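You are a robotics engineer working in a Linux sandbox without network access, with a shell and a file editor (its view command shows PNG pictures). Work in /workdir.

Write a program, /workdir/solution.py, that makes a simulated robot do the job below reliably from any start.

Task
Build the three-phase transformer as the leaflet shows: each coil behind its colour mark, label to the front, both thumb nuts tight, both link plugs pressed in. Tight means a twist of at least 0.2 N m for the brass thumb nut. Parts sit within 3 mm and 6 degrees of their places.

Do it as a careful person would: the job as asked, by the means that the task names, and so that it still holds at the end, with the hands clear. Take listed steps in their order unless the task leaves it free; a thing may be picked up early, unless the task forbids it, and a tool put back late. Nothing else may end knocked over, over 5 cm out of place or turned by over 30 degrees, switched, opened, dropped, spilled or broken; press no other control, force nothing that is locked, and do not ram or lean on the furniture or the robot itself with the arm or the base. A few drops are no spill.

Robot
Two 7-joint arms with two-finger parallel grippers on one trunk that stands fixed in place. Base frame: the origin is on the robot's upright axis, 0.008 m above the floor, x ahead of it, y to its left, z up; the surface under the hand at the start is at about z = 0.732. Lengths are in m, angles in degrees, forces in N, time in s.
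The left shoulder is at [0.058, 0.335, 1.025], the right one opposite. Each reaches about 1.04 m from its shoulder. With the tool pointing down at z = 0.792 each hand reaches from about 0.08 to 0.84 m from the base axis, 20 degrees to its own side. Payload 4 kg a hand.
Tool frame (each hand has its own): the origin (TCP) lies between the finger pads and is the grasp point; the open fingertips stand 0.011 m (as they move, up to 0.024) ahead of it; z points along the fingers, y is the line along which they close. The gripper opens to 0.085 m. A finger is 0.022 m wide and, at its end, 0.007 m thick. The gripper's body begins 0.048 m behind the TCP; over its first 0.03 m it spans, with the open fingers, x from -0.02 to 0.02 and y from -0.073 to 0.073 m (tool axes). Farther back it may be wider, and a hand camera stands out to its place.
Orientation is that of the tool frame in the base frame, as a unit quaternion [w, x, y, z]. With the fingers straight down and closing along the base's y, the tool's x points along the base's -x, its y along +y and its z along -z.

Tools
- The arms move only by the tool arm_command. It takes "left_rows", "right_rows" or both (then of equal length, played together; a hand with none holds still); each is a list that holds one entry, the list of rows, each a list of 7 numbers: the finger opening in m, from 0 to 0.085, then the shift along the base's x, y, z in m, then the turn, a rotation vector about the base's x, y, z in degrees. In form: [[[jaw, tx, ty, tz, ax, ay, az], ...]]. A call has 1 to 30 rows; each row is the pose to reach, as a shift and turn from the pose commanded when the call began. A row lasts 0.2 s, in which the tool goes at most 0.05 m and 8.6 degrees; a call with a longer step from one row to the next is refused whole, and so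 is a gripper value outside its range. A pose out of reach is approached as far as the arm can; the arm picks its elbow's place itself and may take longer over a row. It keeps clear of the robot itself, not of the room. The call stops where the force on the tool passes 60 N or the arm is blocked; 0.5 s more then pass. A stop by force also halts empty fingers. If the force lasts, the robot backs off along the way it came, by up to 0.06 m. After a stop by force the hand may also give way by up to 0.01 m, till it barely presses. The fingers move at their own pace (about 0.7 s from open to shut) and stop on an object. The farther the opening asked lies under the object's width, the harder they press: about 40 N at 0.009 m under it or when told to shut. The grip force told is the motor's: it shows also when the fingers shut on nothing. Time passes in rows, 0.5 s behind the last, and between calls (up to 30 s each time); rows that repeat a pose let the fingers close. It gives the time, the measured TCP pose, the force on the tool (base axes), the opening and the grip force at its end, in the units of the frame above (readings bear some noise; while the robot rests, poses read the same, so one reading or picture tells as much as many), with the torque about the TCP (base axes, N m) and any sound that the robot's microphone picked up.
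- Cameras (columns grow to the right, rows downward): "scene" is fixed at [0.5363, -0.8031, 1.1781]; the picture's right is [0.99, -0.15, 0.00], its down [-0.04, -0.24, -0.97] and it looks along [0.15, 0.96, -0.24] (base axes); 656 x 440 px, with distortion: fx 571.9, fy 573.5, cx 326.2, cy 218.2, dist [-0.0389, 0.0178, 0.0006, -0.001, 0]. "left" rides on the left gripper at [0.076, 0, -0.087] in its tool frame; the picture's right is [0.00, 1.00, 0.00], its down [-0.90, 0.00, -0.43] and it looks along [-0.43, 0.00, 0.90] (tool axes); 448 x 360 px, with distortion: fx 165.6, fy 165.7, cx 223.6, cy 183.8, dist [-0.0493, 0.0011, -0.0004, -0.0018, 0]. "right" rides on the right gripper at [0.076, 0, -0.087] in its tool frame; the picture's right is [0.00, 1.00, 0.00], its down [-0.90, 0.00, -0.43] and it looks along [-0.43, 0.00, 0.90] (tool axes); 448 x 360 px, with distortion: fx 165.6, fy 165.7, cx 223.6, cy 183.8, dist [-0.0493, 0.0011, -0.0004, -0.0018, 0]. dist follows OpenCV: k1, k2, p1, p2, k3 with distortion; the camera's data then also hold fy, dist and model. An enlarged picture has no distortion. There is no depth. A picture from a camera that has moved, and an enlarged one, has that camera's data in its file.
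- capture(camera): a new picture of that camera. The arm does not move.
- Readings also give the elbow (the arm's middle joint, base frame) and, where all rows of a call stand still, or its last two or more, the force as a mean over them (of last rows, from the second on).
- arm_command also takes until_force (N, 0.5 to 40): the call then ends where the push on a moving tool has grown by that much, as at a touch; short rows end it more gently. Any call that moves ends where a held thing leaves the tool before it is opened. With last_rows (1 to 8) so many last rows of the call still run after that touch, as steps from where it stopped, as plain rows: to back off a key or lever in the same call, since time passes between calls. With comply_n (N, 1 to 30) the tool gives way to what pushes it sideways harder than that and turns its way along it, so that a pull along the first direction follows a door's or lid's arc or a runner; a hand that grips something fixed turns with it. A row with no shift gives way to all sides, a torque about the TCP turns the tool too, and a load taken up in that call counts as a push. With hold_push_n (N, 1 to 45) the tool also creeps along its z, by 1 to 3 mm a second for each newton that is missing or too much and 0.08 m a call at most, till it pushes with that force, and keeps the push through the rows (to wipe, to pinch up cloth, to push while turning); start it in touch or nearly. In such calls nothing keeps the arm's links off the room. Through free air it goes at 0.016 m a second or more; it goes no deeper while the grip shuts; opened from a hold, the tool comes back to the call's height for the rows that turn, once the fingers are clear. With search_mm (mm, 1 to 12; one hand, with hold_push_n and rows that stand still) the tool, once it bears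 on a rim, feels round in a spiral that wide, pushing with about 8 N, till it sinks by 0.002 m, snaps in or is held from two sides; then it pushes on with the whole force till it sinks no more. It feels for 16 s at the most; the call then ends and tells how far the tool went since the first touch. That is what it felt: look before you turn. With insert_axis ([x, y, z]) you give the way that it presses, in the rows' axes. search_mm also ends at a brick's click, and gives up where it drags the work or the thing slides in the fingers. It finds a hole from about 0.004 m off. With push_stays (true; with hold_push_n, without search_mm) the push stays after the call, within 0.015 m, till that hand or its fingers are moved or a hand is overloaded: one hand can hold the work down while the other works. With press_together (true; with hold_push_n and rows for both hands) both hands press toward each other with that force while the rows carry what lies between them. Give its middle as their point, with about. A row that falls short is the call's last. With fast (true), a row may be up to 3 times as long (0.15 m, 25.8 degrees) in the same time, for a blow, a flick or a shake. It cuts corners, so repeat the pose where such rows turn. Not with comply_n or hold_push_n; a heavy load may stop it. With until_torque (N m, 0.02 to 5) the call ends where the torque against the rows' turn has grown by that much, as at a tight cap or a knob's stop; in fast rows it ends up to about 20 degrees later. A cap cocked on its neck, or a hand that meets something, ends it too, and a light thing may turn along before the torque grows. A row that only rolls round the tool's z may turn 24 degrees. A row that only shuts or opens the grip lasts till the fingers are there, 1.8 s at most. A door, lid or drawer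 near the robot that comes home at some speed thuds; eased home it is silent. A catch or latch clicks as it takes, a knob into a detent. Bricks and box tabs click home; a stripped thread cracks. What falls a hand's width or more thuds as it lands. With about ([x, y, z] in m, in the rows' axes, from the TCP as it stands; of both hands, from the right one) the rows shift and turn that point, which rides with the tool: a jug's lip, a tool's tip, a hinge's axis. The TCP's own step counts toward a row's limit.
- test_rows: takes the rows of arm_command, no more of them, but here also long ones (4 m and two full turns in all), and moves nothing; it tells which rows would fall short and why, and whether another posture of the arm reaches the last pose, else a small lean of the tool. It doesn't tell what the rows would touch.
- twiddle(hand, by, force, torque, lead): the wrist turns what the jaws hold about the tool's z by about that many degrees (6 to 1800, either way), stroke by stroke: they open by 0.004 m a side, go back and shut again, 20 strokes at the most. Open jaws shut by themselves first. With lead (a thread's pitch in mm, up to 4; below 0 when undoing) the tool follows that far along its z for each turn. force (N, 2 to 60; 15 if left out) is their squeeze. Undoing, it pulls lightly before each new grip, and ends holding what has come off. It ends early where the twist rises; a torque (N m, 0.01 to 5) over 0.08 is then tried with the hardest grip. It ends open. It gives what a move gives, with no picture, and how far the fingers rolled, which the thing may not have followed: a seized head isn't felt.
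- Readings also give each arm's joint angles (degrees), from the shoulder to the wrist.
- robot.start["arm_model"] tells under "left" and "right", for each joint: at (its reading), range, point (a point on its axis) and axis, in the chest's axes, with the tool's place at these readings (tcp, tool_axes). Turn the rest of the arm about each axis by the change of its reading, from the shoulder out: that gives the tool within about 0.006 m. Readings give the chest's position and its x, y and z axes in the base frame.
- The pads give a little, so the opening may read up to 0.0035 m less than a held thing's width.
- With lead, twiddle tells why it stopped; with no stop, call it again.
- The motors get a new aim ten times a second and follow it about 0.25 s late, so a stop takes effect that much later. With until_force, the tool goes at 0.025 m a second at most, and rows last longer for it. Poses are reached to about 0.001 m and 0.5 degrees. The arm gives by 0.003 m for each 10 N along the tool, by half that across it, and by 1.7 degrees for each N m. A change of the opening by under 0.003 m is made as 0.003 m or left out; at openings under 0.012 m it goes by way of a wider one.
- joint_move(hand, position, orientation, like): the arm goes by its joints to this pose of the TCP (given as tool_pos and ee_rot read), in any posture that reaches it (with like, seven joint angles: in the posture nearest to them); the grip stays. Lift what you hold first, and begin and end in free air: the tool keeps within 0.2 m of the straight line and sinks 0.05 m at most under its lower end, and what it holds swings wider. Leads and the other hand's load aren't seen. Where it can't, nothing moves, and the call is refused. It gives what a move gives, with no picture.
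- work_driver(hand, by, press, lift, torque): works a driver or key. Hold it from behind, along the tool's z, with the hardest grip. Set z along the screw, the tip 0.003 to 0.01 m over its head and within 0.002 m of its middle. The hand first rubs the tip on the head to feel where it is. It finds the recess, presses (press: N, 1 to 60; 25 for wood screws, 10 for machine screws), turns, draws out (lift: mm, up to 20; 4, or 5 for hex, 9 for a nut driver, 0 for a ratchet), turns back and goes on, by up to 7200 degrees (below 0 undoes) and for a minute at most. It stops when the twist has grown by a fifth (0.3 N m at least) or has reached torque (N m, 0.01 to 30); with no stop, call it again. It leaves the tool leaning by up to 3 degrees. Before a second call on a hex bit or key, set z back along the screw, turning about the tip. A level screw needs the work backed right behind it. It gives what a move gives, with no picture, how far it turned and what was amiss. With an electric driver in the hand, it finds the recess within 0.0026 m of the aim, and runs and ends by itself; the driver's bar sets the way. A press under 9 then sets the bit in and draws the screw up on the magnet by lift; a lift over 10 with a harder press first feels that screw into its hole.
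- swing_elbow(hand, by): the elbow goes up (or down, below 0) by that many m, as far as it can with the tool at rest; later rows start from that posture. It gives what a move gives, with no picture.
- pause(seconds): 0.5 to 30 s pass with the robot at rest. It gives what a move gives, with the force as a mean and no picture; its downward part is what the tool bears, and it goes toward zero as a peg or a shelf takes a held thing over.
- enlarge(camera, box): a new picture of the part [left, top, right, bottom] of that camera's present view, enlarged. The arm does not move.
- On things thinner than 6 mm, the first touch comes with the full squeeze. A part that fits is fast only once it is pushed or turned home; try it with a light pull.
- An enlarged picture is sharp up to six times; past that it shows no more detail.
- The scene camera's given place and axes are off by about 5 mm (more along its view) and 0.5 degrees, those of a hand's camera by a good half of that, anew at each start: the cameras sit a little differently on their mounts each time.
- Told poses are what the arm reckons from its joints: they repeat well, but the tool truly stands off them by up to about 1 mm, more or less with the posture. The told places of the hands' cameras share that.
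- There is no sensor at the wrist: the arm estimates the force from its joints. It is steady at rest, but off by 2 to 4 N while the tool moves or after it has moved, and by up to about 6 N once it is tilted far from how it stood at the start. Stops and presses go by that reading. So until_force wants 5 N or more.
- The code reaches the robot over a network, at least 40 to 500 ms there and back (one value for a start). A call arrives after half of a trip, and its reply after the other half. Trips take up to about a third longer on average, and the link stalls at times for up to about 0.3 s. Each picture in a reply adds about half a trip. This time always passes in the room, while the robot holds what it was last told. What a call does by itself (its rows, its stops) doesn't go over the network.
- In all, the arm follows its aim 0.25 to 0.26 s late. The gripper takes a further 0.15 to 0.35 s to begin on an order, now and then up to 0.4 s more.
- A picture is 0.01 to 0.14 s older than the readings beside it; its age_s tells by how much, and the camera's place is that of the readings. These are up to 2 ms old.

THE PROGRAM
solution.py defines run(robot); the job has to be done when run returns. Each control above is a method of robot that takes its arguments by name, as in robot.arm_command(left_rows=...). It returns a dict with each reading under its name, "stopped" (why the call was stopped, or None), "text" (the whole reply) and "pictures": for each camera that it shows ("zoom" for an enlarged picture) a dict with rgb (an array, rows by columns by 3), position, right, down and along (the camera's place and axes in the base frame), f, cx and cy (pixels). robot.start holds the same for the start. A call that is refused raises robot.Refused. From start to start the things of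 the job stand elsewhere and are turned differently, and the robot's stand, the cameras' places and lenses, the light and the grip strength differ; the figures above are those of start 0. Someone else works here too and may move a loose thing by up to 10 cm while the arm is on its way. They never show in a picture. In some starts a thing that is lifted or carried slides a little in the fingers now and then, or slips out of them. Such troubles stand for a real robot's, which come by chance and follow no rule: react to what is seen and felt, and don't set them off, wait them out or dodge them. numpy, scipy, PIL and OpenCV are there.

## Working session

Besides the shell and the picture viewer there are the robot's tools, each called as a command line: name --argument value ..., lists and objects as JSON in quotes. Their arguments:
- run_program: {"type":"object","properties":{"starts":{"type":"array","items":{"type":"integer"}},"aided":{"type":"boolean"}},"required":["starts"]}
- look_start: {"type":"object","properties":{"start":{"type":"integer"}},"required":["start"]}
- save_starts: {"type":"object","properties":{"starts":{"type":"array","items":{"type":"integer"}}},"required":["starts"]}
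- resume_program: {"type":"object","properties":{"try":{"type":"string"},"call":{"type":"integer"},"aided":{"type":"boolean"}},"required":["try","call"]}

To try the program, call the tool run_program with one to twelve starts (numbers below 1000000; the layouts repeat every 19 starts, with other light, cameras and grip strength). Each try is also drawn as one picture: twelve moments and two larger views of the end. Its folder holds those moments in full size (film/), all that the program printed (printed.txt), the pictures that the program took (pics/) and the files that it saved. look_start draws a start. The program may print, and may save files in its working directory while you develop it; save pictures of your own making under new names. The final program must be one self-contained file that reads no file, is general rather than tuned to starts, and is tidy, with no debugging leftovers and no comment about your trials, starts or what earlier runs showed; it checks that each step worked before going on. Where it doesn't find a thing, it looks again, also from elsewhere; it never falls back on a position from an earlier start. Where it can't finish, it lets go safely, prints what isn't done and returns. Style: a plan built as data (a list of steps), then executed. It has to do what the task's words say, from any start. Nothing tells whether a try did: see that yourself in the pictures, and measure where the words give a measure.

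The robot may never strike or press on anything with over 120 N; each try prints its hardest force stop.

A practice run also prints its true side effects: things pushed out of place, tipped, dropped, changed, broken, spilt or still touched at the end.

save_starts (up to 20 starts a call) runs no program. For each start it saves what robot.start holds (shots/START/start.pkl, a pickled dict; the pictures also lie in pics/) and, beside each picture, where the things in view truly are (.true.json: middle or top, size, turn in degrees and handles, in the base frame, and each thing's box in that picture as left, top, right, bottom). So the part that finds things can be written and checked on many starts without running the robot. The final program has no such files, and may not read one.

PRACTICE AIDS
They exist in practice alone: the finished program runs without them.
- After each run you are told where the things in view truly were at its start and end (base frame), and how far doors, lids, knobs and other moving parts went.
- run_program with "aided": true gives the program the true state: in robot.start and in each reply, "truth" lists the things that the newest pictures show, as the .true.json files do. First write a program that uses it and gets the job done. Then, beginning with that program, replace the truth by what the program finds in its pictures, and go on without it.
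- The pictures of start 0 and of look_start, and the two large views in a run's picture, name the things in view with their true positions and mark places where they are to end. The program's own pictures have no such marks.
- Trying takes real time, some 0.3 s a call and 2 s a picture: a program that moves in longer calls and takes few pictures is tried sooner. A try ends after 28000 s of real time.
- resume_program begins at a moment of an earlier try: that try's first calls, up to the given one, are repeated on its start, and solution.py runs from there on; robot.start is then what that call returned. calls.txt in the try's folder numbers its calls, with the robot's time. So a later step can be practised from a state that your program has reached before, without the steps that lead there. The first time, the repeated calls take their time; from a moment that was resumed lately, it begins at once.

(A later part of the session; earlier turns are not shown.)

```bash
cd /workdir && cat src/70_worker.py
```

```text
# ---------------------------------------------------------------------------
# Looking round, fetching parts and lining them up
# ---------------------------------------------------------------------------

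NOMINAL_LEVEL = 0.74
SURVEY = [(0.5, 0.6), (0.5, 0.3), (0.5, 0.0), (0.74, 0.0), (0.76, 0.3), (0.74, 0.6)]
SURVEY_WINDOW = (94, 0, 354, 208)
MEETING_PLACE = (0.46, 0.0, 0.99)
CALIBRATION = [(180, 0), (90, 0), (0, 0), (-60, 0), (-45, 25), (90, -25)]


class Worker:
    """The robot at the bench. One hand works at a time; the other waits at its side."""

    def __init__(self, robot):
        self.hands = [Hand(robot, "left"), Hand(robot, "right")]
        self.hand, self.bench = self.hands[1], None
        self.offsets = itertools.cycle((0.0, 0.06, -0.06, 0.12, -0.12))
        self.overview, self.vacated = [], []    # the last survey, and what has been taken away since
        self.searched = []                      # where the part now sought wasn't
        self.held, self.hold, self.leg = None, None, None
        self.mishaps = []                       # tool poses of picks that came to nothing
        self.obstructed = 0                     # picks in a row that something was in the way of

    # Moving about

    def dip(self, frames, reliefs):
        """How deep the hand and its load would dip into anything at these poses; below 0 if they are clear."""
        load = placed(inv(self.hold), self.held.kind.shape.solids) if self.held else []
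        points = skin(gripper(max(self.hand.opening, self.hand.jaw)) + load, 15 * MM)
        return max(relief.dip(np.array(frames), points, 15 * MM).max() for relief in reliefs)

    def way_to(self, goal):
        """The stops of the lowest way that is clear."""
        if self.bench is None:
            return [goal]
        hand, reliefs, ways = self.hand, self.bench.reliefs(self.held), []
        for level in min(hand.aim[2, 3], goal[2, 3]) + np.arange(0, 0.25, 0.01):
            first, second = (hand.within_reach(shift(z=level - end[2, 3]) @ end) if level > end[2, 3] else end
                             for end in (hand.aim, goal))
            dip = self.dip(hand.route([first, second], 0.015)[len(hand.route([first], 0.015)) - 1:], reliefs)
            ways.append((dip, [first, first, second, second, goal]))
            if dip < (-25 if self.held else -12) * MM:
                break
        return min(ways, key=lambda way: way[0])[1]

    def travel(self, goal):
        way = self.way_to(goal)
        if self.hand.needs_other_posture(way):
            self.hand.untwist()
            way = self.way_to(goal)
        self.hand.move(*way, pace=0.025 if self.held else 0.04)

    def park(self):
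        hand = self.hand
        place = np.array([0.36, hand.outward * 0.5, 1.05])
        roll = lean_and_yaw(hand.pose)[1] - hand.bearing(hand.pose[:3, 3])
        self.travel(tool_pose(place, hand.bearing(place) + roll))

    def change_to(self, hand):
        if hand is not self.hand:
            self.park()
            self.hand = hand

    # Looking round

    def survey(self):
        """Pictures the whole bench, each time from other places."""
        self.change_to(self.hands[0])
        views, aside = [], next(self.offsets)
        for x, y in SURVEY:
            self.travel(self.hand.above(np.array([x, y, NOMINAL_LEVEL]), 0.4, aside))
            views.append(self.hand.snap(SURVEY_WINDOW))
        self.hand.tint = mat_tint([view.rgb for view in views])
        self.overview, self.vacated = views, []
        if self.bench:
            self.bench.parts = [part for part in self.bench.parts if part.fitted]
            self.bench.note(views, 1)

    def calibrate(self, base, blockers):
        """Looks at the base from all round to learn the camera's mount; returns the base's pose."""
        hand, centre, views = self.hand, apply(base, (0, 0, 0.05)), []
        for yaw, pitch in CALIBRATION:
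            frame = pose(centre, base[:3, :3]) @ turn("z", yaw) @ turn("y", pitch) @ POINTING_DOWN
            self.travel(hand.within_reach(frame @ shift(-0.02, 0, -0.17), centre))
            views.append(hand.look(centre, 0.115))
        hand.tint, hand.calibrated = mat_tint([view.rgb for view in views]), True
        return fit_mount(views, hand, base, blockers)

    def find_base(self):
        self.survey()
        base = recognise_base(self.overview, Chart(shift(z=NOMINAL_LEVEL), (0.2, 1.05), (-0.4, 0.9)))
        if base is None:
            raise Setback("the transformer base isn't in sight")
        self.bench = Bench(self.calibrate(base, []), self.overview)

    def find_holder(self):
        """Notes the plugs' holder as an obstacle; unrecognised, it counts as clutter."""
        holder = self.find(PLUG_HOLDER)
        if holder:
            holder.frame, holder.fitted = levelled(HOLDER, holder.frame, self.bench.level), True

    def look_down(self, point, margin, aside, roll=0.0):
        """Two views of a place, from this far to either side of it."""
        self.change_to(self.hands[0])
        reliefs, views = self.bench.reliefs(), []
        for side in SIDES:
            for height in np.arange(0.25, 0.45, 0.02):
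                frame = self.hand.above(point, height, -side * aside, roll)
                if self.dip([frame], reliefs) < -0.02:
                    break
            self.travel(frame)
            views.append(self.hand.look(point, margin))
        return views

    def examine(self, kind, point):
        """Looks closely at a place and notes the parts of this kind there; returns the most upright, or None."""
        bench, reach, found = self.bench, max(kind.shape.radius + 0.03, 0.07), []
        views, chart = self.look_down(point, reach + 0.005, 0.055), bench.chart_round(point, reach)
        while len(bench.parts_of(kind)) < kind.count and (part := bench.discern(views, chart, kind)):
            bench.parts.append(part)
            found.append(part)
        part = max(found, key=lambda part: part.frame[2, 2], default=None)
        if part and (tilt(part.frame) > 10 or not all(view.frames(part.solids) for view in views)):
            self.inspect(part, views)
        bench.note(views, len(views))
        return next((each for each in [part] + found if each in bench.parts), None)

    def inspect(self, part, views):
        """Adds slanting views across a part's corners to tell for sure how it lies, or that it is none."""
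        level_axis = min(part.frame[:3, :3].T, key=lambda axis: abs(axis[2]))
        roll = (heading(level_axis) - self.hand.bearing(part.middle)) % 90 - 45
        views = views + self.look_down(part.middle, part.kind.shape.radius + 0.02, 0.14, roll)
        guesses = [part.frame @ move for move in [UPRIGHT] + part.kind.similar]
        level, blockers = self.bench.level, self.bench.solids(part)
        spot = shift(*part.middle[:2], corners(part.solids)[:, 2].min())
        frame, match = best_fit([settle(views, part.kind, guesses, level, blockers),
                                 recognise(views, part.kind, spot, level, blockers)])
        if match > part.kind.least_match - 0.12:
            part.frame = frame
        else:
            self.bench.disown(part)

    def places_to_look(self, kind, last):
        """Where the part was last seen, is kept or the overview hints at one, then where a new survey does."""
        bench = self.bench
        loose = [part for part in bench.parts_of(kind) if not part.fitted]
        if loose:
            last = last if last in loose else loose[0]
            bench.parts.remove(last)
            yield last.middle
        if kind is LINK_PLUG:
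            yield from [holder.middle for holder in bench.parts_of(PLUG_HOLDER)]
        if not loose:
            yield from bench.likely_places(self.overview, kind, bench.chart, bench.solids() + self.vacated,
                                           self.searched)[:3]
        self.survey()
        on_base, on_top = (bench.chart_round(apply(bench.base, height * UP), 0.13) for height in (0, 0.11))
        for chart, count in ((bench.chart, 2), (on_base, 2), (on_top, 1), (bench.chart, 3)):
            known = bench.solids() if chart is bench.chart else []
            yield from bench.likely_places(self.overview, kind, chart, known, self.searched)[:count]

    def find(self, kind, last=None):
        """A loose part of this kind, or None."""
        for point in self.places_to_look(kind, last):
            if part := self.examine(kind, point):
                self.searched = []
                return part
            self.searched.append(point)
        self.bench.lookalikes = []
        return None

    def sight(self, part, slack):
        """Sees where a part near the fingers really is; returns whether it is there."""
        view = self.hand.look(corners(part.solids), 0.015)
        frame, match = follow([view], part.kind.shape, part.frame, slack, self.bench.solids(part))
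        if match < part.kind.least_match - 0.25:
            return False
        part.frame = frame
        return True

    # Handling parts

    def hand_for(self, point):
        """The first hand that can point straight down at this place."""
        return next((hand for hand in self.hands if hand.reaches(tool_pose(point, 0))), self.hand)

    def take_over(self, hand):
        """Makes this hand ready for close work."""
        self.change_to(hand)
        if not hand.calibrated:
            self.calibrate(self.bench.base, self.bench.solids_of_parts())
        if hand.twisted:
            hand.untwist()

    def pick(self, part, leg):
        hand, kind = leg.hand, part.kind
        part.frame = planned = min((part.frame @ way for way in kind.alike), key=lambda way: apart(way, leg.start)[1])
        self.take_over(hand)
        hand.jaw, self.leg = leg.width + 2 * leg.gap, leg
        self.vacated += part.solids
        self.travel(drawn_back(leg.start @ leg.hold, STANDOFF))
        if not self.sight(part, leeway((2, 2, 0.4), (0.3, 0.3, 2))):
            raise Setback(f"the {kind.name} isn't seen under the fingers")
        distance, angle = apart(planned, part.frame)
        if distance > 6 * MM or angle > 8:
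            self.leg = None
            raise Setback(f"the {kind.name} has moved")
        grasp = part.frame @ inv(planned) @ leg.start @ leg.hold
        hand.move(drawn_back(grasp, STANDOFF))
        self.obstructed = self.obstructed + 1 if hand.feel(grasp, 8) else 0
        if self.obstructed:
            raise Setback(f"the fingers met something on their way to the {kind.name}")
        hand.grip(leg.width - leg.give - 7 * MM)
        if not hand.holds(leg.width, leg.give):
            if hand.opening < leg.width and any(apart(grasp, tool)[0] < 0.05 for tool in self.mishaps):
                self.bench.disown(part)
            raise Setback(f"the fingers missed the {kind.name}")
        self.held, self.hold = part, squared(inv(part.frame) @ grasp, leg.hold)
        hand.move(shift(z=STANDOFF) @ hand.aim, pace=0.008)

    def shove(self, part):
        """Slides a part that can't be gripped to where there is more room."""
        self.obstructed = 0
        self.take_over(hand := self.hand_for(part.middle))
        first, last = plan_shove(hand, self.bench, part, self.mishaps)
        self.mishaps.append(first)
        hand.jaw = 0.0
        self.travel(hand.within_reach(shift(z=STANDOFF) @ first))
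        hand.feel(first, 8)
        if apart(first, hand.pose)[0] > 4 * MM:
            raise Setback(f"the fingers met something beside the {part.kind.name}")
        hand.feel(last, 8, pace=0.0015)
        part.frame = pose(hand.pose[:3, 3] - first[:3, 3]) @ part.frame
        hand.move(nudged(hand.aim, step_between(last, first) / 8), pace=0.005)
        hand.rise(STANDOFF)

    def sight_load(self):
        """Sees how the held part sits in the fingers now; returns the views, or None if it isn't recognised."""
        hand, part = self.hand, self.held
        if not hand.holds(self.leg.width, self.leg.give):
            raise Setback(f"the {part.kind.name} has slipped out of the fingers")
        part.frame = hand.pose @ inv(self.hold)
        overhang = max(part.kind.shape.corners[:, 0].max() - 0.026, 0)
        near_end = part.middle + overhang * part.frame[:3, 0] * np.sign(self.hold[0, 0])
        views = [hand.look(near_end, 0.035), hand.look(near_end, 0.075)]
        guess, slack = views[0].tool @ inv(self.hold), leeway((2, 0.5, 1.5), (0.5, 3, 0.5), hand.pose)
        frame, match = follow(views, part.kind.shape, guess, slack, self.bench.solids(part))
        if match < part.kind.least_match or apart(guess, frame)[0] > 5 * MM:
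            again = follow(views, part.kind.shape, frame, 3 * slack, self.bench.solids(part))
            frame, match = again if again[1] > match + 0.05 else (frame, match)
        if match < part.kind.least_match - 0.4:
            return None
        part.frame, self.hold = frame, inv(frame) @ views[0].tool
        return views

    def line_up(self, seat, rise):
        """Holds the part this high over its seat, as seen together with the base; returns the tool's seated pose."""
        hand, part, bench = self.hand, self.held, self.bench
        self.travel(hand.within_reach(shift(z=rise + 0.03) @ bench.base @ seat @ self.hold))
        of_base = []
        for play in (1.5, 1.5, 2, 3, 4):
            views = self.sight_load()
            if not views:
                raise Setback(f"the {part.kind.name} isn't in the fingers as it was")
            for view in views + [hand.look(apply(bench.base, BASE.edges[:, :3]), 0.005)]:
                view.load = part.solids
                of_base.append(view)
            base, match = fit_edges(of_base, BASE, bench.base, leeway(1, 0.1), bench.solids_of_parts(part))
            seated = base @ seat @ self.hold
            if match < 0.25:
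                raise Setback("the base isn't seen where it was")
            if not has_room(hand, seated, self.leg.width, bench.reliefs(part)[0]):
                raise Setback(f"the {part.kind.name} has slid too far in the fingers")
            distance, angle = apart(shift(z=rise) @ seated, hand.pose)
            hand.move(shift(z=rise) @ seated, pace=0.005, until_force=15)
            if distance < play * MM and angle < play:
                return seated
        raise Setback(f"the {part.kind.name} doesn't line up")

    def release(self):
        """Opens the fingers a little and draws the hand up."""
        hand = self.hand
        if self.held:
            self.held.frame = hand.pose @ inv(self.hold)
        self.held = self.leg = None
        hand.grip(max(hand.jaw, hand.opening + 2 * FINGER_GAP))
        hand.rise(STANDOFF)

    def set_down(self, frame):
        hand = self.hand
        self.travel(hand.within_reach(shift(z=STANDOFF) @ frame @ self.hold))
        self.sight_load()
        hand.move(hand.within_reach(shift(z=0.04) @ frame @ self.hold), pace=0.015)
        hand.feel(hand.within_reach(shift(z=-0.02) @ frame @ self.hold), 6)
        self.release()

    def hand_over(self, end):
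        """Passes the held part to the other hand, which can set it down at this pose."""
        giver, part, back = self.hand, self.held, shift(z=-0.08)
        taker = next(hand for hand in self.hands if hand is not giver)
        tips = apply(end, part.kind.shape.middle - (np.copysign(HANDS_APART / 2 * MM, self.hold[0, 3]), 0, 0))
        tips = inv(end) @ tool_pose((*tips[:2], self.bench.level + 3 * MM), heading(end[:3, 0]))
        width = np.ptp(part.kind.shape.corners @ tips[:3, 1])

        def strain(meeting, hold):
            """Least where both hands point down and inward with their cameras on the far side."""
            tools = {giver: meeting @ self.hold, taker: meeting @ hold}
            return sum(tool[:3, 2] @ (0, hand.outward, 1) - tool[0, 0] / 10 for hand, tool in tools.items())

        meeting, hold = min(((pose(MEETING_PLACE) @ turn("x", roll) @ way, tips @ shift(z=-fingertip(width)) @ side)
                             for roll in range(0, 360, 45) for way in part.kind.alike for side in part.kind.alike),
                            key=lambda choice: strain(*choice))
        self.travel(meeting @ self.hold)
        self.sight_load()
        self.hand, self.held, taker.jaw = taker, None, width + 3 * FINGER_GAP
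        with contextlib.suppress(Setback):
            taker.move(part.frame @ hold @ back)
            if not taker.feel(part.frame @ hold, 10):
                taker.grip(width - 0.012)
        keeper, self.hand = (taker, giver) if taker.holds(width) else (giver, taker)
        self.hand.grip(max(width, self.leg.width) + 3 * FINGER_GAP)
        with contextlib.suppress(Setback):
            self.hand.move(self.hand.aim @ back, pace=0.015)
            self.park()
        self.hand, self.held, self.hold = keeper, part, inv(part.frame) @ keeper.pose
        if keeper is giver:
            raise Setback(f"the other hand missed the {part.kind.name}")
        self.leg = Leg(taker, hold, width, end, end)

    def recover(self):
        """Frees the hand after a setback; a part that it still holds goes back onto the mat."""
        hand, part, leg, bench = self.hand, self.held, self.leg, self.bench
        if part and not hand.holds(leg.width, leg.give):
            self.release()
            part.frame = shift(z=bench.level + 0.02 - part.middle[2]) @ part.frame
            return
        if leg:
            self.mishaps.append(leg.start @ leg.hold)
        if not part:
            self.release()
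            return
        hand.rise(STANDOFF, pace=0.008)
        lay = inv(bench.origin) @ levelled(part.kind.shape, leg.start, bench.level)
        self.set_down(resting(part.kind.shape, bench.free_spot(part, hand), pose(axes=lay[:3, :3])))

    def withdraw(self):
        self.recover()
        self.park()
```

```bash
cd /workdir && cat src/60_bench.py
```

```text
# ---------------------------------------------------------------------------
# The bench as an obstacle, and the choice of grasps
# ---------------------------------------------------------------------------

SMALL, TALL = 0.055, 0.27
STANDOFF, SHOVE = 0.06, 0.04


@dataclasses.dataclass(eq=False)
class Part:
    kind: Kind
    frame: np.ndarray
    fitted: bool = False

    @property
    def solids(self):
        return placed(self.frame, self.kind.shape.solids)

    @property
    def middle(self):
        return apply(self.frame, self.kind.shape.middle)


class Relief:
    """Heights over the bench as an image, to tell how deep points dip into things."""

    def __init__(self, origin, cell, heights):
        self.to_image, self.cell, self.heights, self.grown = inv(origin), cell, heights, {}

    def support(self, points, radius):
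        """The height at these points of what is broad enough for a disc of this radius."""
        broad = cv2.morphologyEx(self.heights, cv2.MORPH_OPEN, round_kernel(radius / self.cell))
        return sample(broad, apply(self.to_image, points)[..., :2] / self.cell)

    def dip(self, frames, points, spread):
        """For each pose of the points: how far the lowest is under the relief, widened by the spread."""
        if spread not in self.grown:
            self.grown[spread] = cv2.dilate(self.heights, round_kernel(spread / self.cell))
        if not len(frames):
            return np.zeros(0)
        frames = np.float32(self.to_image @ frames)
        local = np.float32(points) @ frames[:, :3, :3].transpose(0, 2, 1) + frames[:, None, :3, 3]
        heights = cv2.remap(self.grown[spread], local[..., :2] / np.float32(self.cell), None, cv2.INTER_NEAREST)
        return (heights - local[..., 2]).max(1)


class Bench:
    """The base, the parts recognised so far, and how high everything else may be."""

    def __init__(self, base, views):
        self.base, self.level, self.parts = base, base[2, 3], []
        flat = pose(base[:3, 3]) @ turn("z", heading(base[:3, 0]))
        self.chart = Chart(flat, (-0.64, 0.5), (-0.4, 0.44))
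        self.origin = pose(self.chart.points[0, 0], flat[:3, :3])
        self.clutter, self.outline = np.full(self.chart.points.shape[:2], SMALL, np.float32), None
        self.note(views, 1)
        self.first_clutter = self.clutter.copy()
        self.lookalikes = []    # what was taken for a part and turned out to be none

    def solids_of_parts(self, but=None):
        return [solid for part in self.parts if part is not but for solid in part.solids]

    def solids(self, but=None):
        return placed(self.base, BASE.solids + STUDS) + self.solids_of_parts(but)

    def parts_of(self, kind):
        return [part for part in self.parts if part.kind is kind]

    def bare(self, view):
        """Where a view shows the mat, a yellow line on it or a known thing."""
        mat, yellow = (view.looks_like(colour) > -0.4 for colour in ("mat", "yellow"))
        kernel = round_kernel(10.5 * MM * view.focus / (view.camera[2, 3] - self.level))
        thin = cv2.morphologyEx(np.uint8(~mat), cv2.MORPH_OPEN, kernel) == 0
        bare = (mat | yellow & thin) & view.unblocked | view.cover(self.solids(), 3 * MM)
        return cv2.morphologyEx(np.uint8(bare), cv2.MORPH_CLOSE, np.ones((3, 3)))

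    def note(self, views, least):
        """Where enough views show the bench, lowers the clutter to the level that is seen against the mat."""
        masks = [self.bare(view) for view in views]
        shown = sum(sample(np.float32(view.unblocked), view.project(self.chart.points)) > 0.99 for view in views)
        chosen = shown >= least
        self.clutter[chosen] = SMALL
        for height in np.arange(0, SMALL, 5 * MM):
            points = self.chart.points[chosen] + height * UP
            free = np.zeros_like(chosen)
            for view, mask in zip(views, masks):
                pixels = view.project(points)
                columns, rows = np.clip(np.round(pixels), 0, view.size - 1).astype(int).T
                free[chosen] |= view.shows(pixels) & (mask[rows, columns] > 0)
            self.clutter[free] = height
            chosen &= ~free
        mat = cv2.morphologyEx(np.uint8(self.clutter == 0), cv2.MORPH_OPEN, round_kernel(0.012 / Chart.CELL))
        self.outline = cv2.convexHull(np.float32(self.chart.points[mat > 0][:, :2]))

    def over_mat(self, point):
        """Whether a point is within the outline of the mat, as far as that has been seen."""
        return cv2.pointPolygonTest(self.outline, point[:2].tolist(), False) >= 0

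    def reliefs(self, but=None):
        """Two reliefs: of the known things, and of the clutter, where wide things count as tall."""
        known = np.zeros(2 * np.array(self.clutter.shape), np.float32)
        hulls = [apply(inv(self.origin), corners([solid])) for solid in self.solids(but)]
        for hull in sorted(hulls, key=lambda hull: hull[:, 2].max()):
            cv2.fillConvexPoly(known, cv2.convexHull(np.round(hull[:, :2] / MM).astype(np.int32)), hull[:, 2].max())
        inside = cv2.distanceTransform(np.uint8(self.clutter > SMALL - MM), cv2.DIST_L2, 3) * Chart.CELL
        clutter = np.minimum(cv2.medianBlur(self.clutter, 3) + 2 * inside, TALL)
        return Relief(self.origin, MM, known), Relief(self.origin, Chart.CELL, clutter)

    def disown(self, part):
        self.parts.remove(part)
        self.lookalikes.append(part)

    def chart_round(self, point, reach):
        """A chart that lies on the mat and on the known things round a point, but not far below it."""
        chart = Chart(shift(*point[:2], self.level), (-reach, reach), (-reach, reach))
        chart.points[..., 2] = np.maximum(self.level + self.reliefs()[0].support(chart.points, 0.01), point[2] - 0.03)
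        return chart

    def likely_places(self, views, kind, chart, known, searched):
        """Where far views hint at a part of this kind on a chart; first come lone, new things near the base."""
        crowded = cv2.blur(np.float32(self.clutter > 0), (70, 70))
        unlikely = Relief(self.origin, Chart.CELL, crowded + cv2.blur(np.float32(self.first_clutter > 0), (5, 5)) / 2)

        def doubt(candidate):
            merit, spot = candidate
            visits = sum(norm((spot[:3, 3] - point)[:2]) < 0.025 for point in searched)
            return unlikely.support(spot[None, :3, 3], 0)[0] + apart(spot, self.base)[0] + visits - merit

        spots = sorted(candidates(views, chart, kind, known, 30), key=doubt)
        return [apply(spot, kind.shape.middle * UP) for _, spot in spots if self.over_mat(spot[:3, 3])]

    def discern(self, views, chart, kind):
        """A part of this kind that the views show on the chart and that isn't known yet, or None."""
        known, twins, spots = self.solids(), self.parts_of(kind), []
        twins += [other for other in self.lookalikes if other.kind is kind]
        views = [view.without([solid for twin in twins for solid in twin.solids]) for view in views]
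        for _, spot in candidates(views, chart, kind, known, 2) + candidates(views, chart, kind, [], 2 * kind.count):
            if all(apart(spot, other)[0] > 4 * MM for other in spots):
                spots.append(spot)
        fits = [recognise(views, kind, spot, self.level, known) for spot in spots]
        fits = [(Part(kind, frame), match) for frame, match in fits if match > kind.least_match]
        fits = [(part, match) for part, match in fits
                if self.over_mat(part.middle) and all(norm(part.middle - twin.middle) > 0.01 for twin in twins)]
        return best_fit(fits)[0] if fits else None

    def free_spot(self, part, hand):
        """The roomiest place on the mat that the hand reaches with ease."""
        known, clutter = self.reliefs(part)
        empty = (known.heights[::2, ::2] == 0) & (clutter.heights == 0)
        room = cv2.distanceTransform(np.uint8(empty), cv2.DIST_L2, 3) * Chart.CELL
        points = self.chart.points[..., :2]
        stretch = np.maximum(abs(norm(points - hand.shoulder[:2], axis=-1) - 0.42) - 0.04, 0)
        merit = np.minimum(room, 0.13) - 0.3 * stretch - 0.05 * norm(points - self.base[:2, 3], axis=-1)
        return pose(self.chart.points[np.unravel_index(merit.argmax(), merit.shape)], self.origin[:3, :3])


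@functools.lru_cache
def hand_skin(width, gap=FINGER_GAP):
    """Points on a hand that opens round this width, each set with the least and the ample room for it."""
    shut, wide = gripper(width), gripper(min(width + 2 * gap, OPEN))
    return [(skin(shut[:2] + wide[:PAD_BOXES], 5 * MM), 0.2 * gap, 4 * MM),
            (skin(wide[PAD_BOXES:], 16 * MM), 1.2 * gap, 15 * MM)]


def has_room(hand, tool, width, known):
    """Whether the hand can be at this pose and open there."""
    return hand.reaches(tool, 0) and all(known.dip(tool[None], points, 0) < 0 for points, _, _ in hand_skin(width))


def squared(hold, intended):
    """A grasp as it is once the pads have turned and pushed the part's faces to themselves."""
    across = intended[:3, 1]
    return nudged(hold, np.r_[across * (across @ (intended - hold)[:3, 3]), swing(hold[:3, 1], across)])


def drawn_back(tools, distance):
    """A tool pose, or each of many, moved up as steeply as the pads can slide along the faces between them."""
    across = tools[..., :3, 1]
    way, result = UP - across * across[..., 2:], tools.copy()
    result[..., :3, 3] += distance * way / np.maximum(norm(way, axis=-1, keepdims=True), 1e-9)
    return result


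def efforts(hand, grasps, frame, rise, reliefs, gap):
    """How awkward each grasp is with the part at this pose and that much above it; inf where it can't be."""
    holds, widths, flaws = grasps
    known, clutter = reliefs
    tools = frame @ holds
    raised = drawn_back(tools, rise)
    lean = np.degrees(np.arccos(np.clip(-tools[:, 2, 2], -1, 1)))
    outward = tools[:, :2, 0] @ turn("z", hand.bearing(frame[:3, 3]))[:2, 0]
    costs = flaws / 2 + lean / 40 + (lean / 45) ** 2 + 0.1 * (1 - outward) ** 2
    costs[(lean > 61) | ~hand.reaches(tools) | ~hand.reaches(raised)] = np.inf
    for width in np.unique(widths):
        for points, least, ample in hand_skin(width, gap):
            chosen = np.flatnonzero(np.isfinite(costs) & (widths == width))
            blocked = np.maximum(*(known.dip(each[chosen], points, least) for each in (tools, raised))) > -1.5 * least
            costs[chosen[blocked]], chosen = np.inf, chosen[~blocked]
            costs[chosen] += known.dip(tools[chosen], points, ample) > 0
            costs[chosen] += clutter.dip(tools[chosen], points, ample) > 0
            costs[chosen] += np.maximum(clutter.dip(tools[chosen], points, least), 0) / (1.5 * MM)
    return costs


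def misgivings(tools, mishaps):
    """A surcharge for tool poses that are like those of failed picks, or close along the same line."""
    total = 0
    for tool in mishaps:
        total += 1.5 * (norm((tools - tool)[:, :3] * (1, 1, 1, 20), axis=(1, 2)) < 0.5)
        total += 2 * ((norm(tools[:, :3, 3] - tool[:3, 3], axis=1) < 0.04) & (abs(tools[:, :3, 1] @ tool[:3, 1]) > 0.9))
    return total


class Station:
    """A place for a part, given as poses with surcharges: each grasp's least effort there, for each hand."""

    def __init__(self, hands, kind, choices, rise, reliefs, gap=FINGER_GAP):
        self.frames = [frame for frame, _ in choices]
        table = np.array([[efforts(hand, kind.grasps, frame, rise, reliefs, gap) + extra for hand in hands]
                          for frame, extra in choices])
        self.choice, self.costs = table.argmin(0), table.min(0)
        self.costs[1:] += 4


@dataclasses.dataclass
class Leg:
    """One pick and put: the hand and its grasp, and the part's pose at both ends."""

    hand: Hand
    hold: np.ndarray
    width: float
    start: np.ndarray
    end: np.ndarray
    gap: float = FINGER_GAP
    last: bool = False
    give: float = PAD_GIVE      # how far under the width the fingers may close on the part


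def plan_leg(step, hands, bench, part, mishaps, gap):
    """The first leg of the easiest way to the step's seat, with the part set down between legs, or None."""
    kind, reliefs, regrasp = part.kind, bench.reliefs(part), 2.0
    holds, widths, _ = kind.grasps
    hinge = pose(part.middle) @ turn("z", heading(part.middle))
    lies = [(part.frame @ way, misgivings(part.frame @ way @ holds, mishaps)) for way in kind.alike]
    tipped = [(hinge @ turn("y", -angle) @ inv(hinge) @ frame, 0.6 * angle + extra)
              for angle in (0, 4, 8, 12, 16) for frame, extra in lies]
    start = Station(hands, kind, tipped, STANDOFF, reliefs, gap)
    blind = [2 * np.maximum((way @ holds)[:, 1, 0] + 0.5, 0) for way in kind.alike]
    seats = [(bench.base @ step.seat @ way, extra) for way, extra in zip(kind.alike, blind)]
    goal = Station(hands, kind, seats, step.entry, reliefs)

    def between(first, second):
        return (first.costs + second.costs).min()

    target = goal
    if between(start, goal) > start.costs.min() + goal.costs.min() + regrasp:
        spot = shift(z=2.5 * MM) @ bench.free_spot(part, hands[0])
        stops = [Station(hands, kind, [(resting(kind.shape, spot, turn("z", yaw) @ way), index / 4)], STANDOFF, reliefs)
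                 for index, way in enumerate(kind.rests) for yaw in range(0, 360, 30)]
        links = np.array([[between(first, second) for second in stops] for first in stops]) + regrasp
        remaining = np.array([between(stop, goal) for stop in stops]) + regrasp
        for _ in range(3):
            remaining = np.minimum(remaining, (links + remaining).min(1))
        totals = remaining + [between(start, stop) for stop in stops]
        if totals.min() < between(start, goal):
            target = stops[totals.argmin()]
    if not np.isfinite(between(start, target)):
        return None
    best = np.unravel_index((start.costs + target.costs).argmin(), start.costs.shape)
    return Leg(hands[best[0]], holds[best[1]], widths[best[1]],
               start.frames[start.choice[best]], target.frames[target.choice[best]], gap, target is goal)


def plan_pass(way, hands, bench, part, mishaps, gap):
    """A leg that lays a long part down this way: it is taken off its middle, with room for the other hand."""
    holds, widths, _ = part.kind.grasps
    costs = np.array([efforts(hand, part.kind.grasps, part.frame, STANDOFF, bench.reliefs(part), gap) + 4 * index
                      for index, hand in enumerate(hands)]) + misgivings(part.frame @ holds, mishaps)
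    tips, palms = ((holds @ shift(z=ahead))[:, 0, 3] / MM for ahead in (0.02, -0.05))
    costs[:, np.minimum(abs(tips), np.sign(tips) * palms) < HANDS_APART / 2 - 1] = np.inf
    if not np.isfinite(costs.min()):
        return None
    giver, grasp = np.unravel_index(costs.argmin(), costs.shape)
    round_about = HALF_TURN if part.frame[:3, 0] @ bench.base[:3, 0] < 0 else UPRIGHT
    end = resting(part.kind.shape, bench.free_spot(part, hands[1 - giver]), round_about @ way)
    return Leg(hands[giver], holds[grasp], widths[grasp], part.frame, end, gap)


def pinches(part):
    """Grasps from above on whatever sides or corners of a part come between the pads."""
    body = skin(part.solids, 3 * MM)
    low, top = body[:, 2].min(), body[:, 2].max()
    for yaw, lean, aside, height in itertools.product(range(0, 360, 6), range(-32, 33, 8), range(-8, 9, 4),
                                                      np.linspace(low + 3 * MM, top - 5 * MM, 3)):
        tips = tool_pose((*body.mean(0)[:2], height), yaw) @ shift(aside * MM) @ turn("y", lean)
        x, y, _ = apply(inv(tips), body).T
        span = y[abs(x) < 13 * MM]
        width = round(np.ptp(span), 3)
        tool = tips @ shift(0, (span.min() + span.max()) / 2, -fingertip(width))
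        yield inv(part.frame) @ tool, width, abs(aside) / 3 + (height - low) / (3 * MM)


def plan_pinch(hands, bench, part, mishaps, gap):
    """A leg that takes a small part out of a tight spot and lays it on the mat, or None."""
    if part.kind.shape.radius > 0.03:
        return None
    holds, widths, _ = grasps = [np.array(column) for column in zip(*pinches(part))]
    for hand in hands:
        costs = efforts(hand, grasps, part.frame, STANDOFF, bench.reliefs(part), gap)
        best = (costs + misgivings(part.frame @ holds, mishaps)).argmin()
        if np.isfinite(costs[best]):
            end = resting(part.kind.shape, pose(bench.free_spot(part, hand)[:3, 3]), pose(axes=part.frame[:3, :3]))
            return Leg(hand, holds[best], widths[best], part.frame, end, gap, give=widths[best] - 9 * MM)
    return None


def shove_starts(bench, part, yaw):
    """Poses from which shut fingers can move a part toward this heading: behind it, or bearing on its top."""
    body, way = corners(part.solids), turn("z", yaw)[:3, 0]
    low, top, pads = body[:, 2].min(), body[:, 2].max(), hand_skin(0, 0)[0][0]
    for roll, lean in itertools.product((0, 90), (0, -0.4, 0.4, -0.75, 0.75)):
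        tool = tool_pose((*part.middle[:2], 0), yaw + roll, lean * bench.base[:3, 0]) @ shift(z=-fingertip(0))
        tips = apply(tool, pads)
        for height in np.linspace(low + 3 * MM, top - 4 * MM, 4):
            behind = (body @ way).min() - (tips[tips[:, 2] + height < top] @ way).max() - 2 * MM
            yield pose(behind * way + height * UP) @ tool, height - low + 0.01 * abs(lean)
        if not lean:
            yield shift(z=top - 2.5 * MM) @ tool, 2 * (top - low)


def plan_shove(hand, bench, part, mishaps):
    """The tool's first and last pose for sliding a part to where there is more room."""
    known, clutter = bench.reliefs(part)
    (pads, _, _), (links, _, _) = hand_skin(0, 0)
    body, shoves = skin(part.solids, 4 * MM), []

    def dip(relief, tools):
        return max(relief.dip(tools, points, room).max() + room for points, room in ((pads, MM), (links, 4 * MM)))

    for yaw in range(0, 360, 15):
        slides = np.array([pose(length * turn("z", yaw)[:3, 0]) for length in np.linspace(0, SHOVE, 9)])
        scrapes = known.dip(slides, body, 0)
        free = (np.maximum.accumulate(scrapes) < max(scrapes[0], 0) + 2 * MM).sum()
        slides = slides[:max(free, 4)]
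        cramped = sum(relief.dip(slides[-1:], body, room)[0] for relief in (known, clutter) for room in (0.012, 0.024))
        remote = abs(norm((apply(slides[-1], part.middle) - hand.shoulder)[:2]) - 0.5)
        for first, flaw in shove_starts(bench, part, yaw):
            tools = slides @ hand.within_reach(first, apply(first, fingertip(0) * UP))
            if hand.reaches(tools, 0).all() and dip(known, tools) < 0:
                tried = sum(apart(tools[0], tool)[0] < 0.01 for tool in mishaps)
                risk = flaw + 5 * max(dip(clutter, tools), 0) + 0.05 * tried
                shoves.append((cramped + 0.1 * remote + risk + 0.3 / free, tools[0], tools[-1]))
    if not shoves:
        raise Setback(f"there is no way to take the {part.kind.name}")
    return min(shoves, key=lambda shove: shove[0])[1:]
```

```bash
cd /workdir && sed -n 165,235p runs/059_start3024/calls.txt | cut -c1-220
```

```text
165 265.9 s arm_command
166 265.9 s enlarge
167 266.1 s test_rows
168 268.3 s arm_command
169 268.4 s enlarge
170 273.5 s test_rows
171 278.1 s arm_command
172 278.2 s enlarge
173 279.7 s arm_command
174 283.5 s arm_command
175 285.3 s arm_command
176 286.9 s arm_command
177 288.5 s arm_command
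178 289.4 s test_rows
179 293.2 s arm_command
180 293.3 s enlarge
181 293.4 s test_rows
182 296.4 s arm_command
183 296.5 s enlarge
184 296.7 s test_rows
185 299.7 s arm_command
186 299.7 s enlarge
187 299.9 s test_rows
188 302.8 s arm_command
189 302.8 s enlarge
190 303.0 s test_rows
191 306.0 s arm_command
192 306.1 s enlarge
193 306.2 s test_rows
194 309.3 s arm_command
195 309.4 s enlarge
196 310.9 s test_rows
197 314.1 s arm_command
198 314.2 s enlarge
199 314.4 s test_rows
200 316.6 s arm_command
201 316.6 s enlarge
202 320.4 s test_rows
203 322.5 s arm_command
204 322.6 s enlarge
205 322.8 s test_rows
206 325.0 s arm_command
207 325.1 s enlarge
208 329.5 s arm_command
209 331.2 s arm_command
210 331.9 s test_rows
211 334.4 s arm_command
212 334.4 s enlarge
213 334.6 s test_rows
214 336.8 s arm_command
215 336.9 s enlarge
216 346.6 s test_rows
217 350.8 s arm_command
218 350.9 s enlarge
219 352.4 s arm_command
220 356.1 s arm_command
221 357.7 s arm_command
222 359.3 s arm_command
223 360.9 s arm_command
224 361.9 s test_rows
225 366.7 s arm_command
226 367.7 s arm_command
227 367.8 s enlarge
228 368.0 s test_rows
229 370.9 s arm_command
230 371.0 s enlarge
231 371.2 s test_rows
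232 374.2 s arm_command
233 374.3 s enlarge
234 374.4 s test_rows
235 377.3 s arm_command
```

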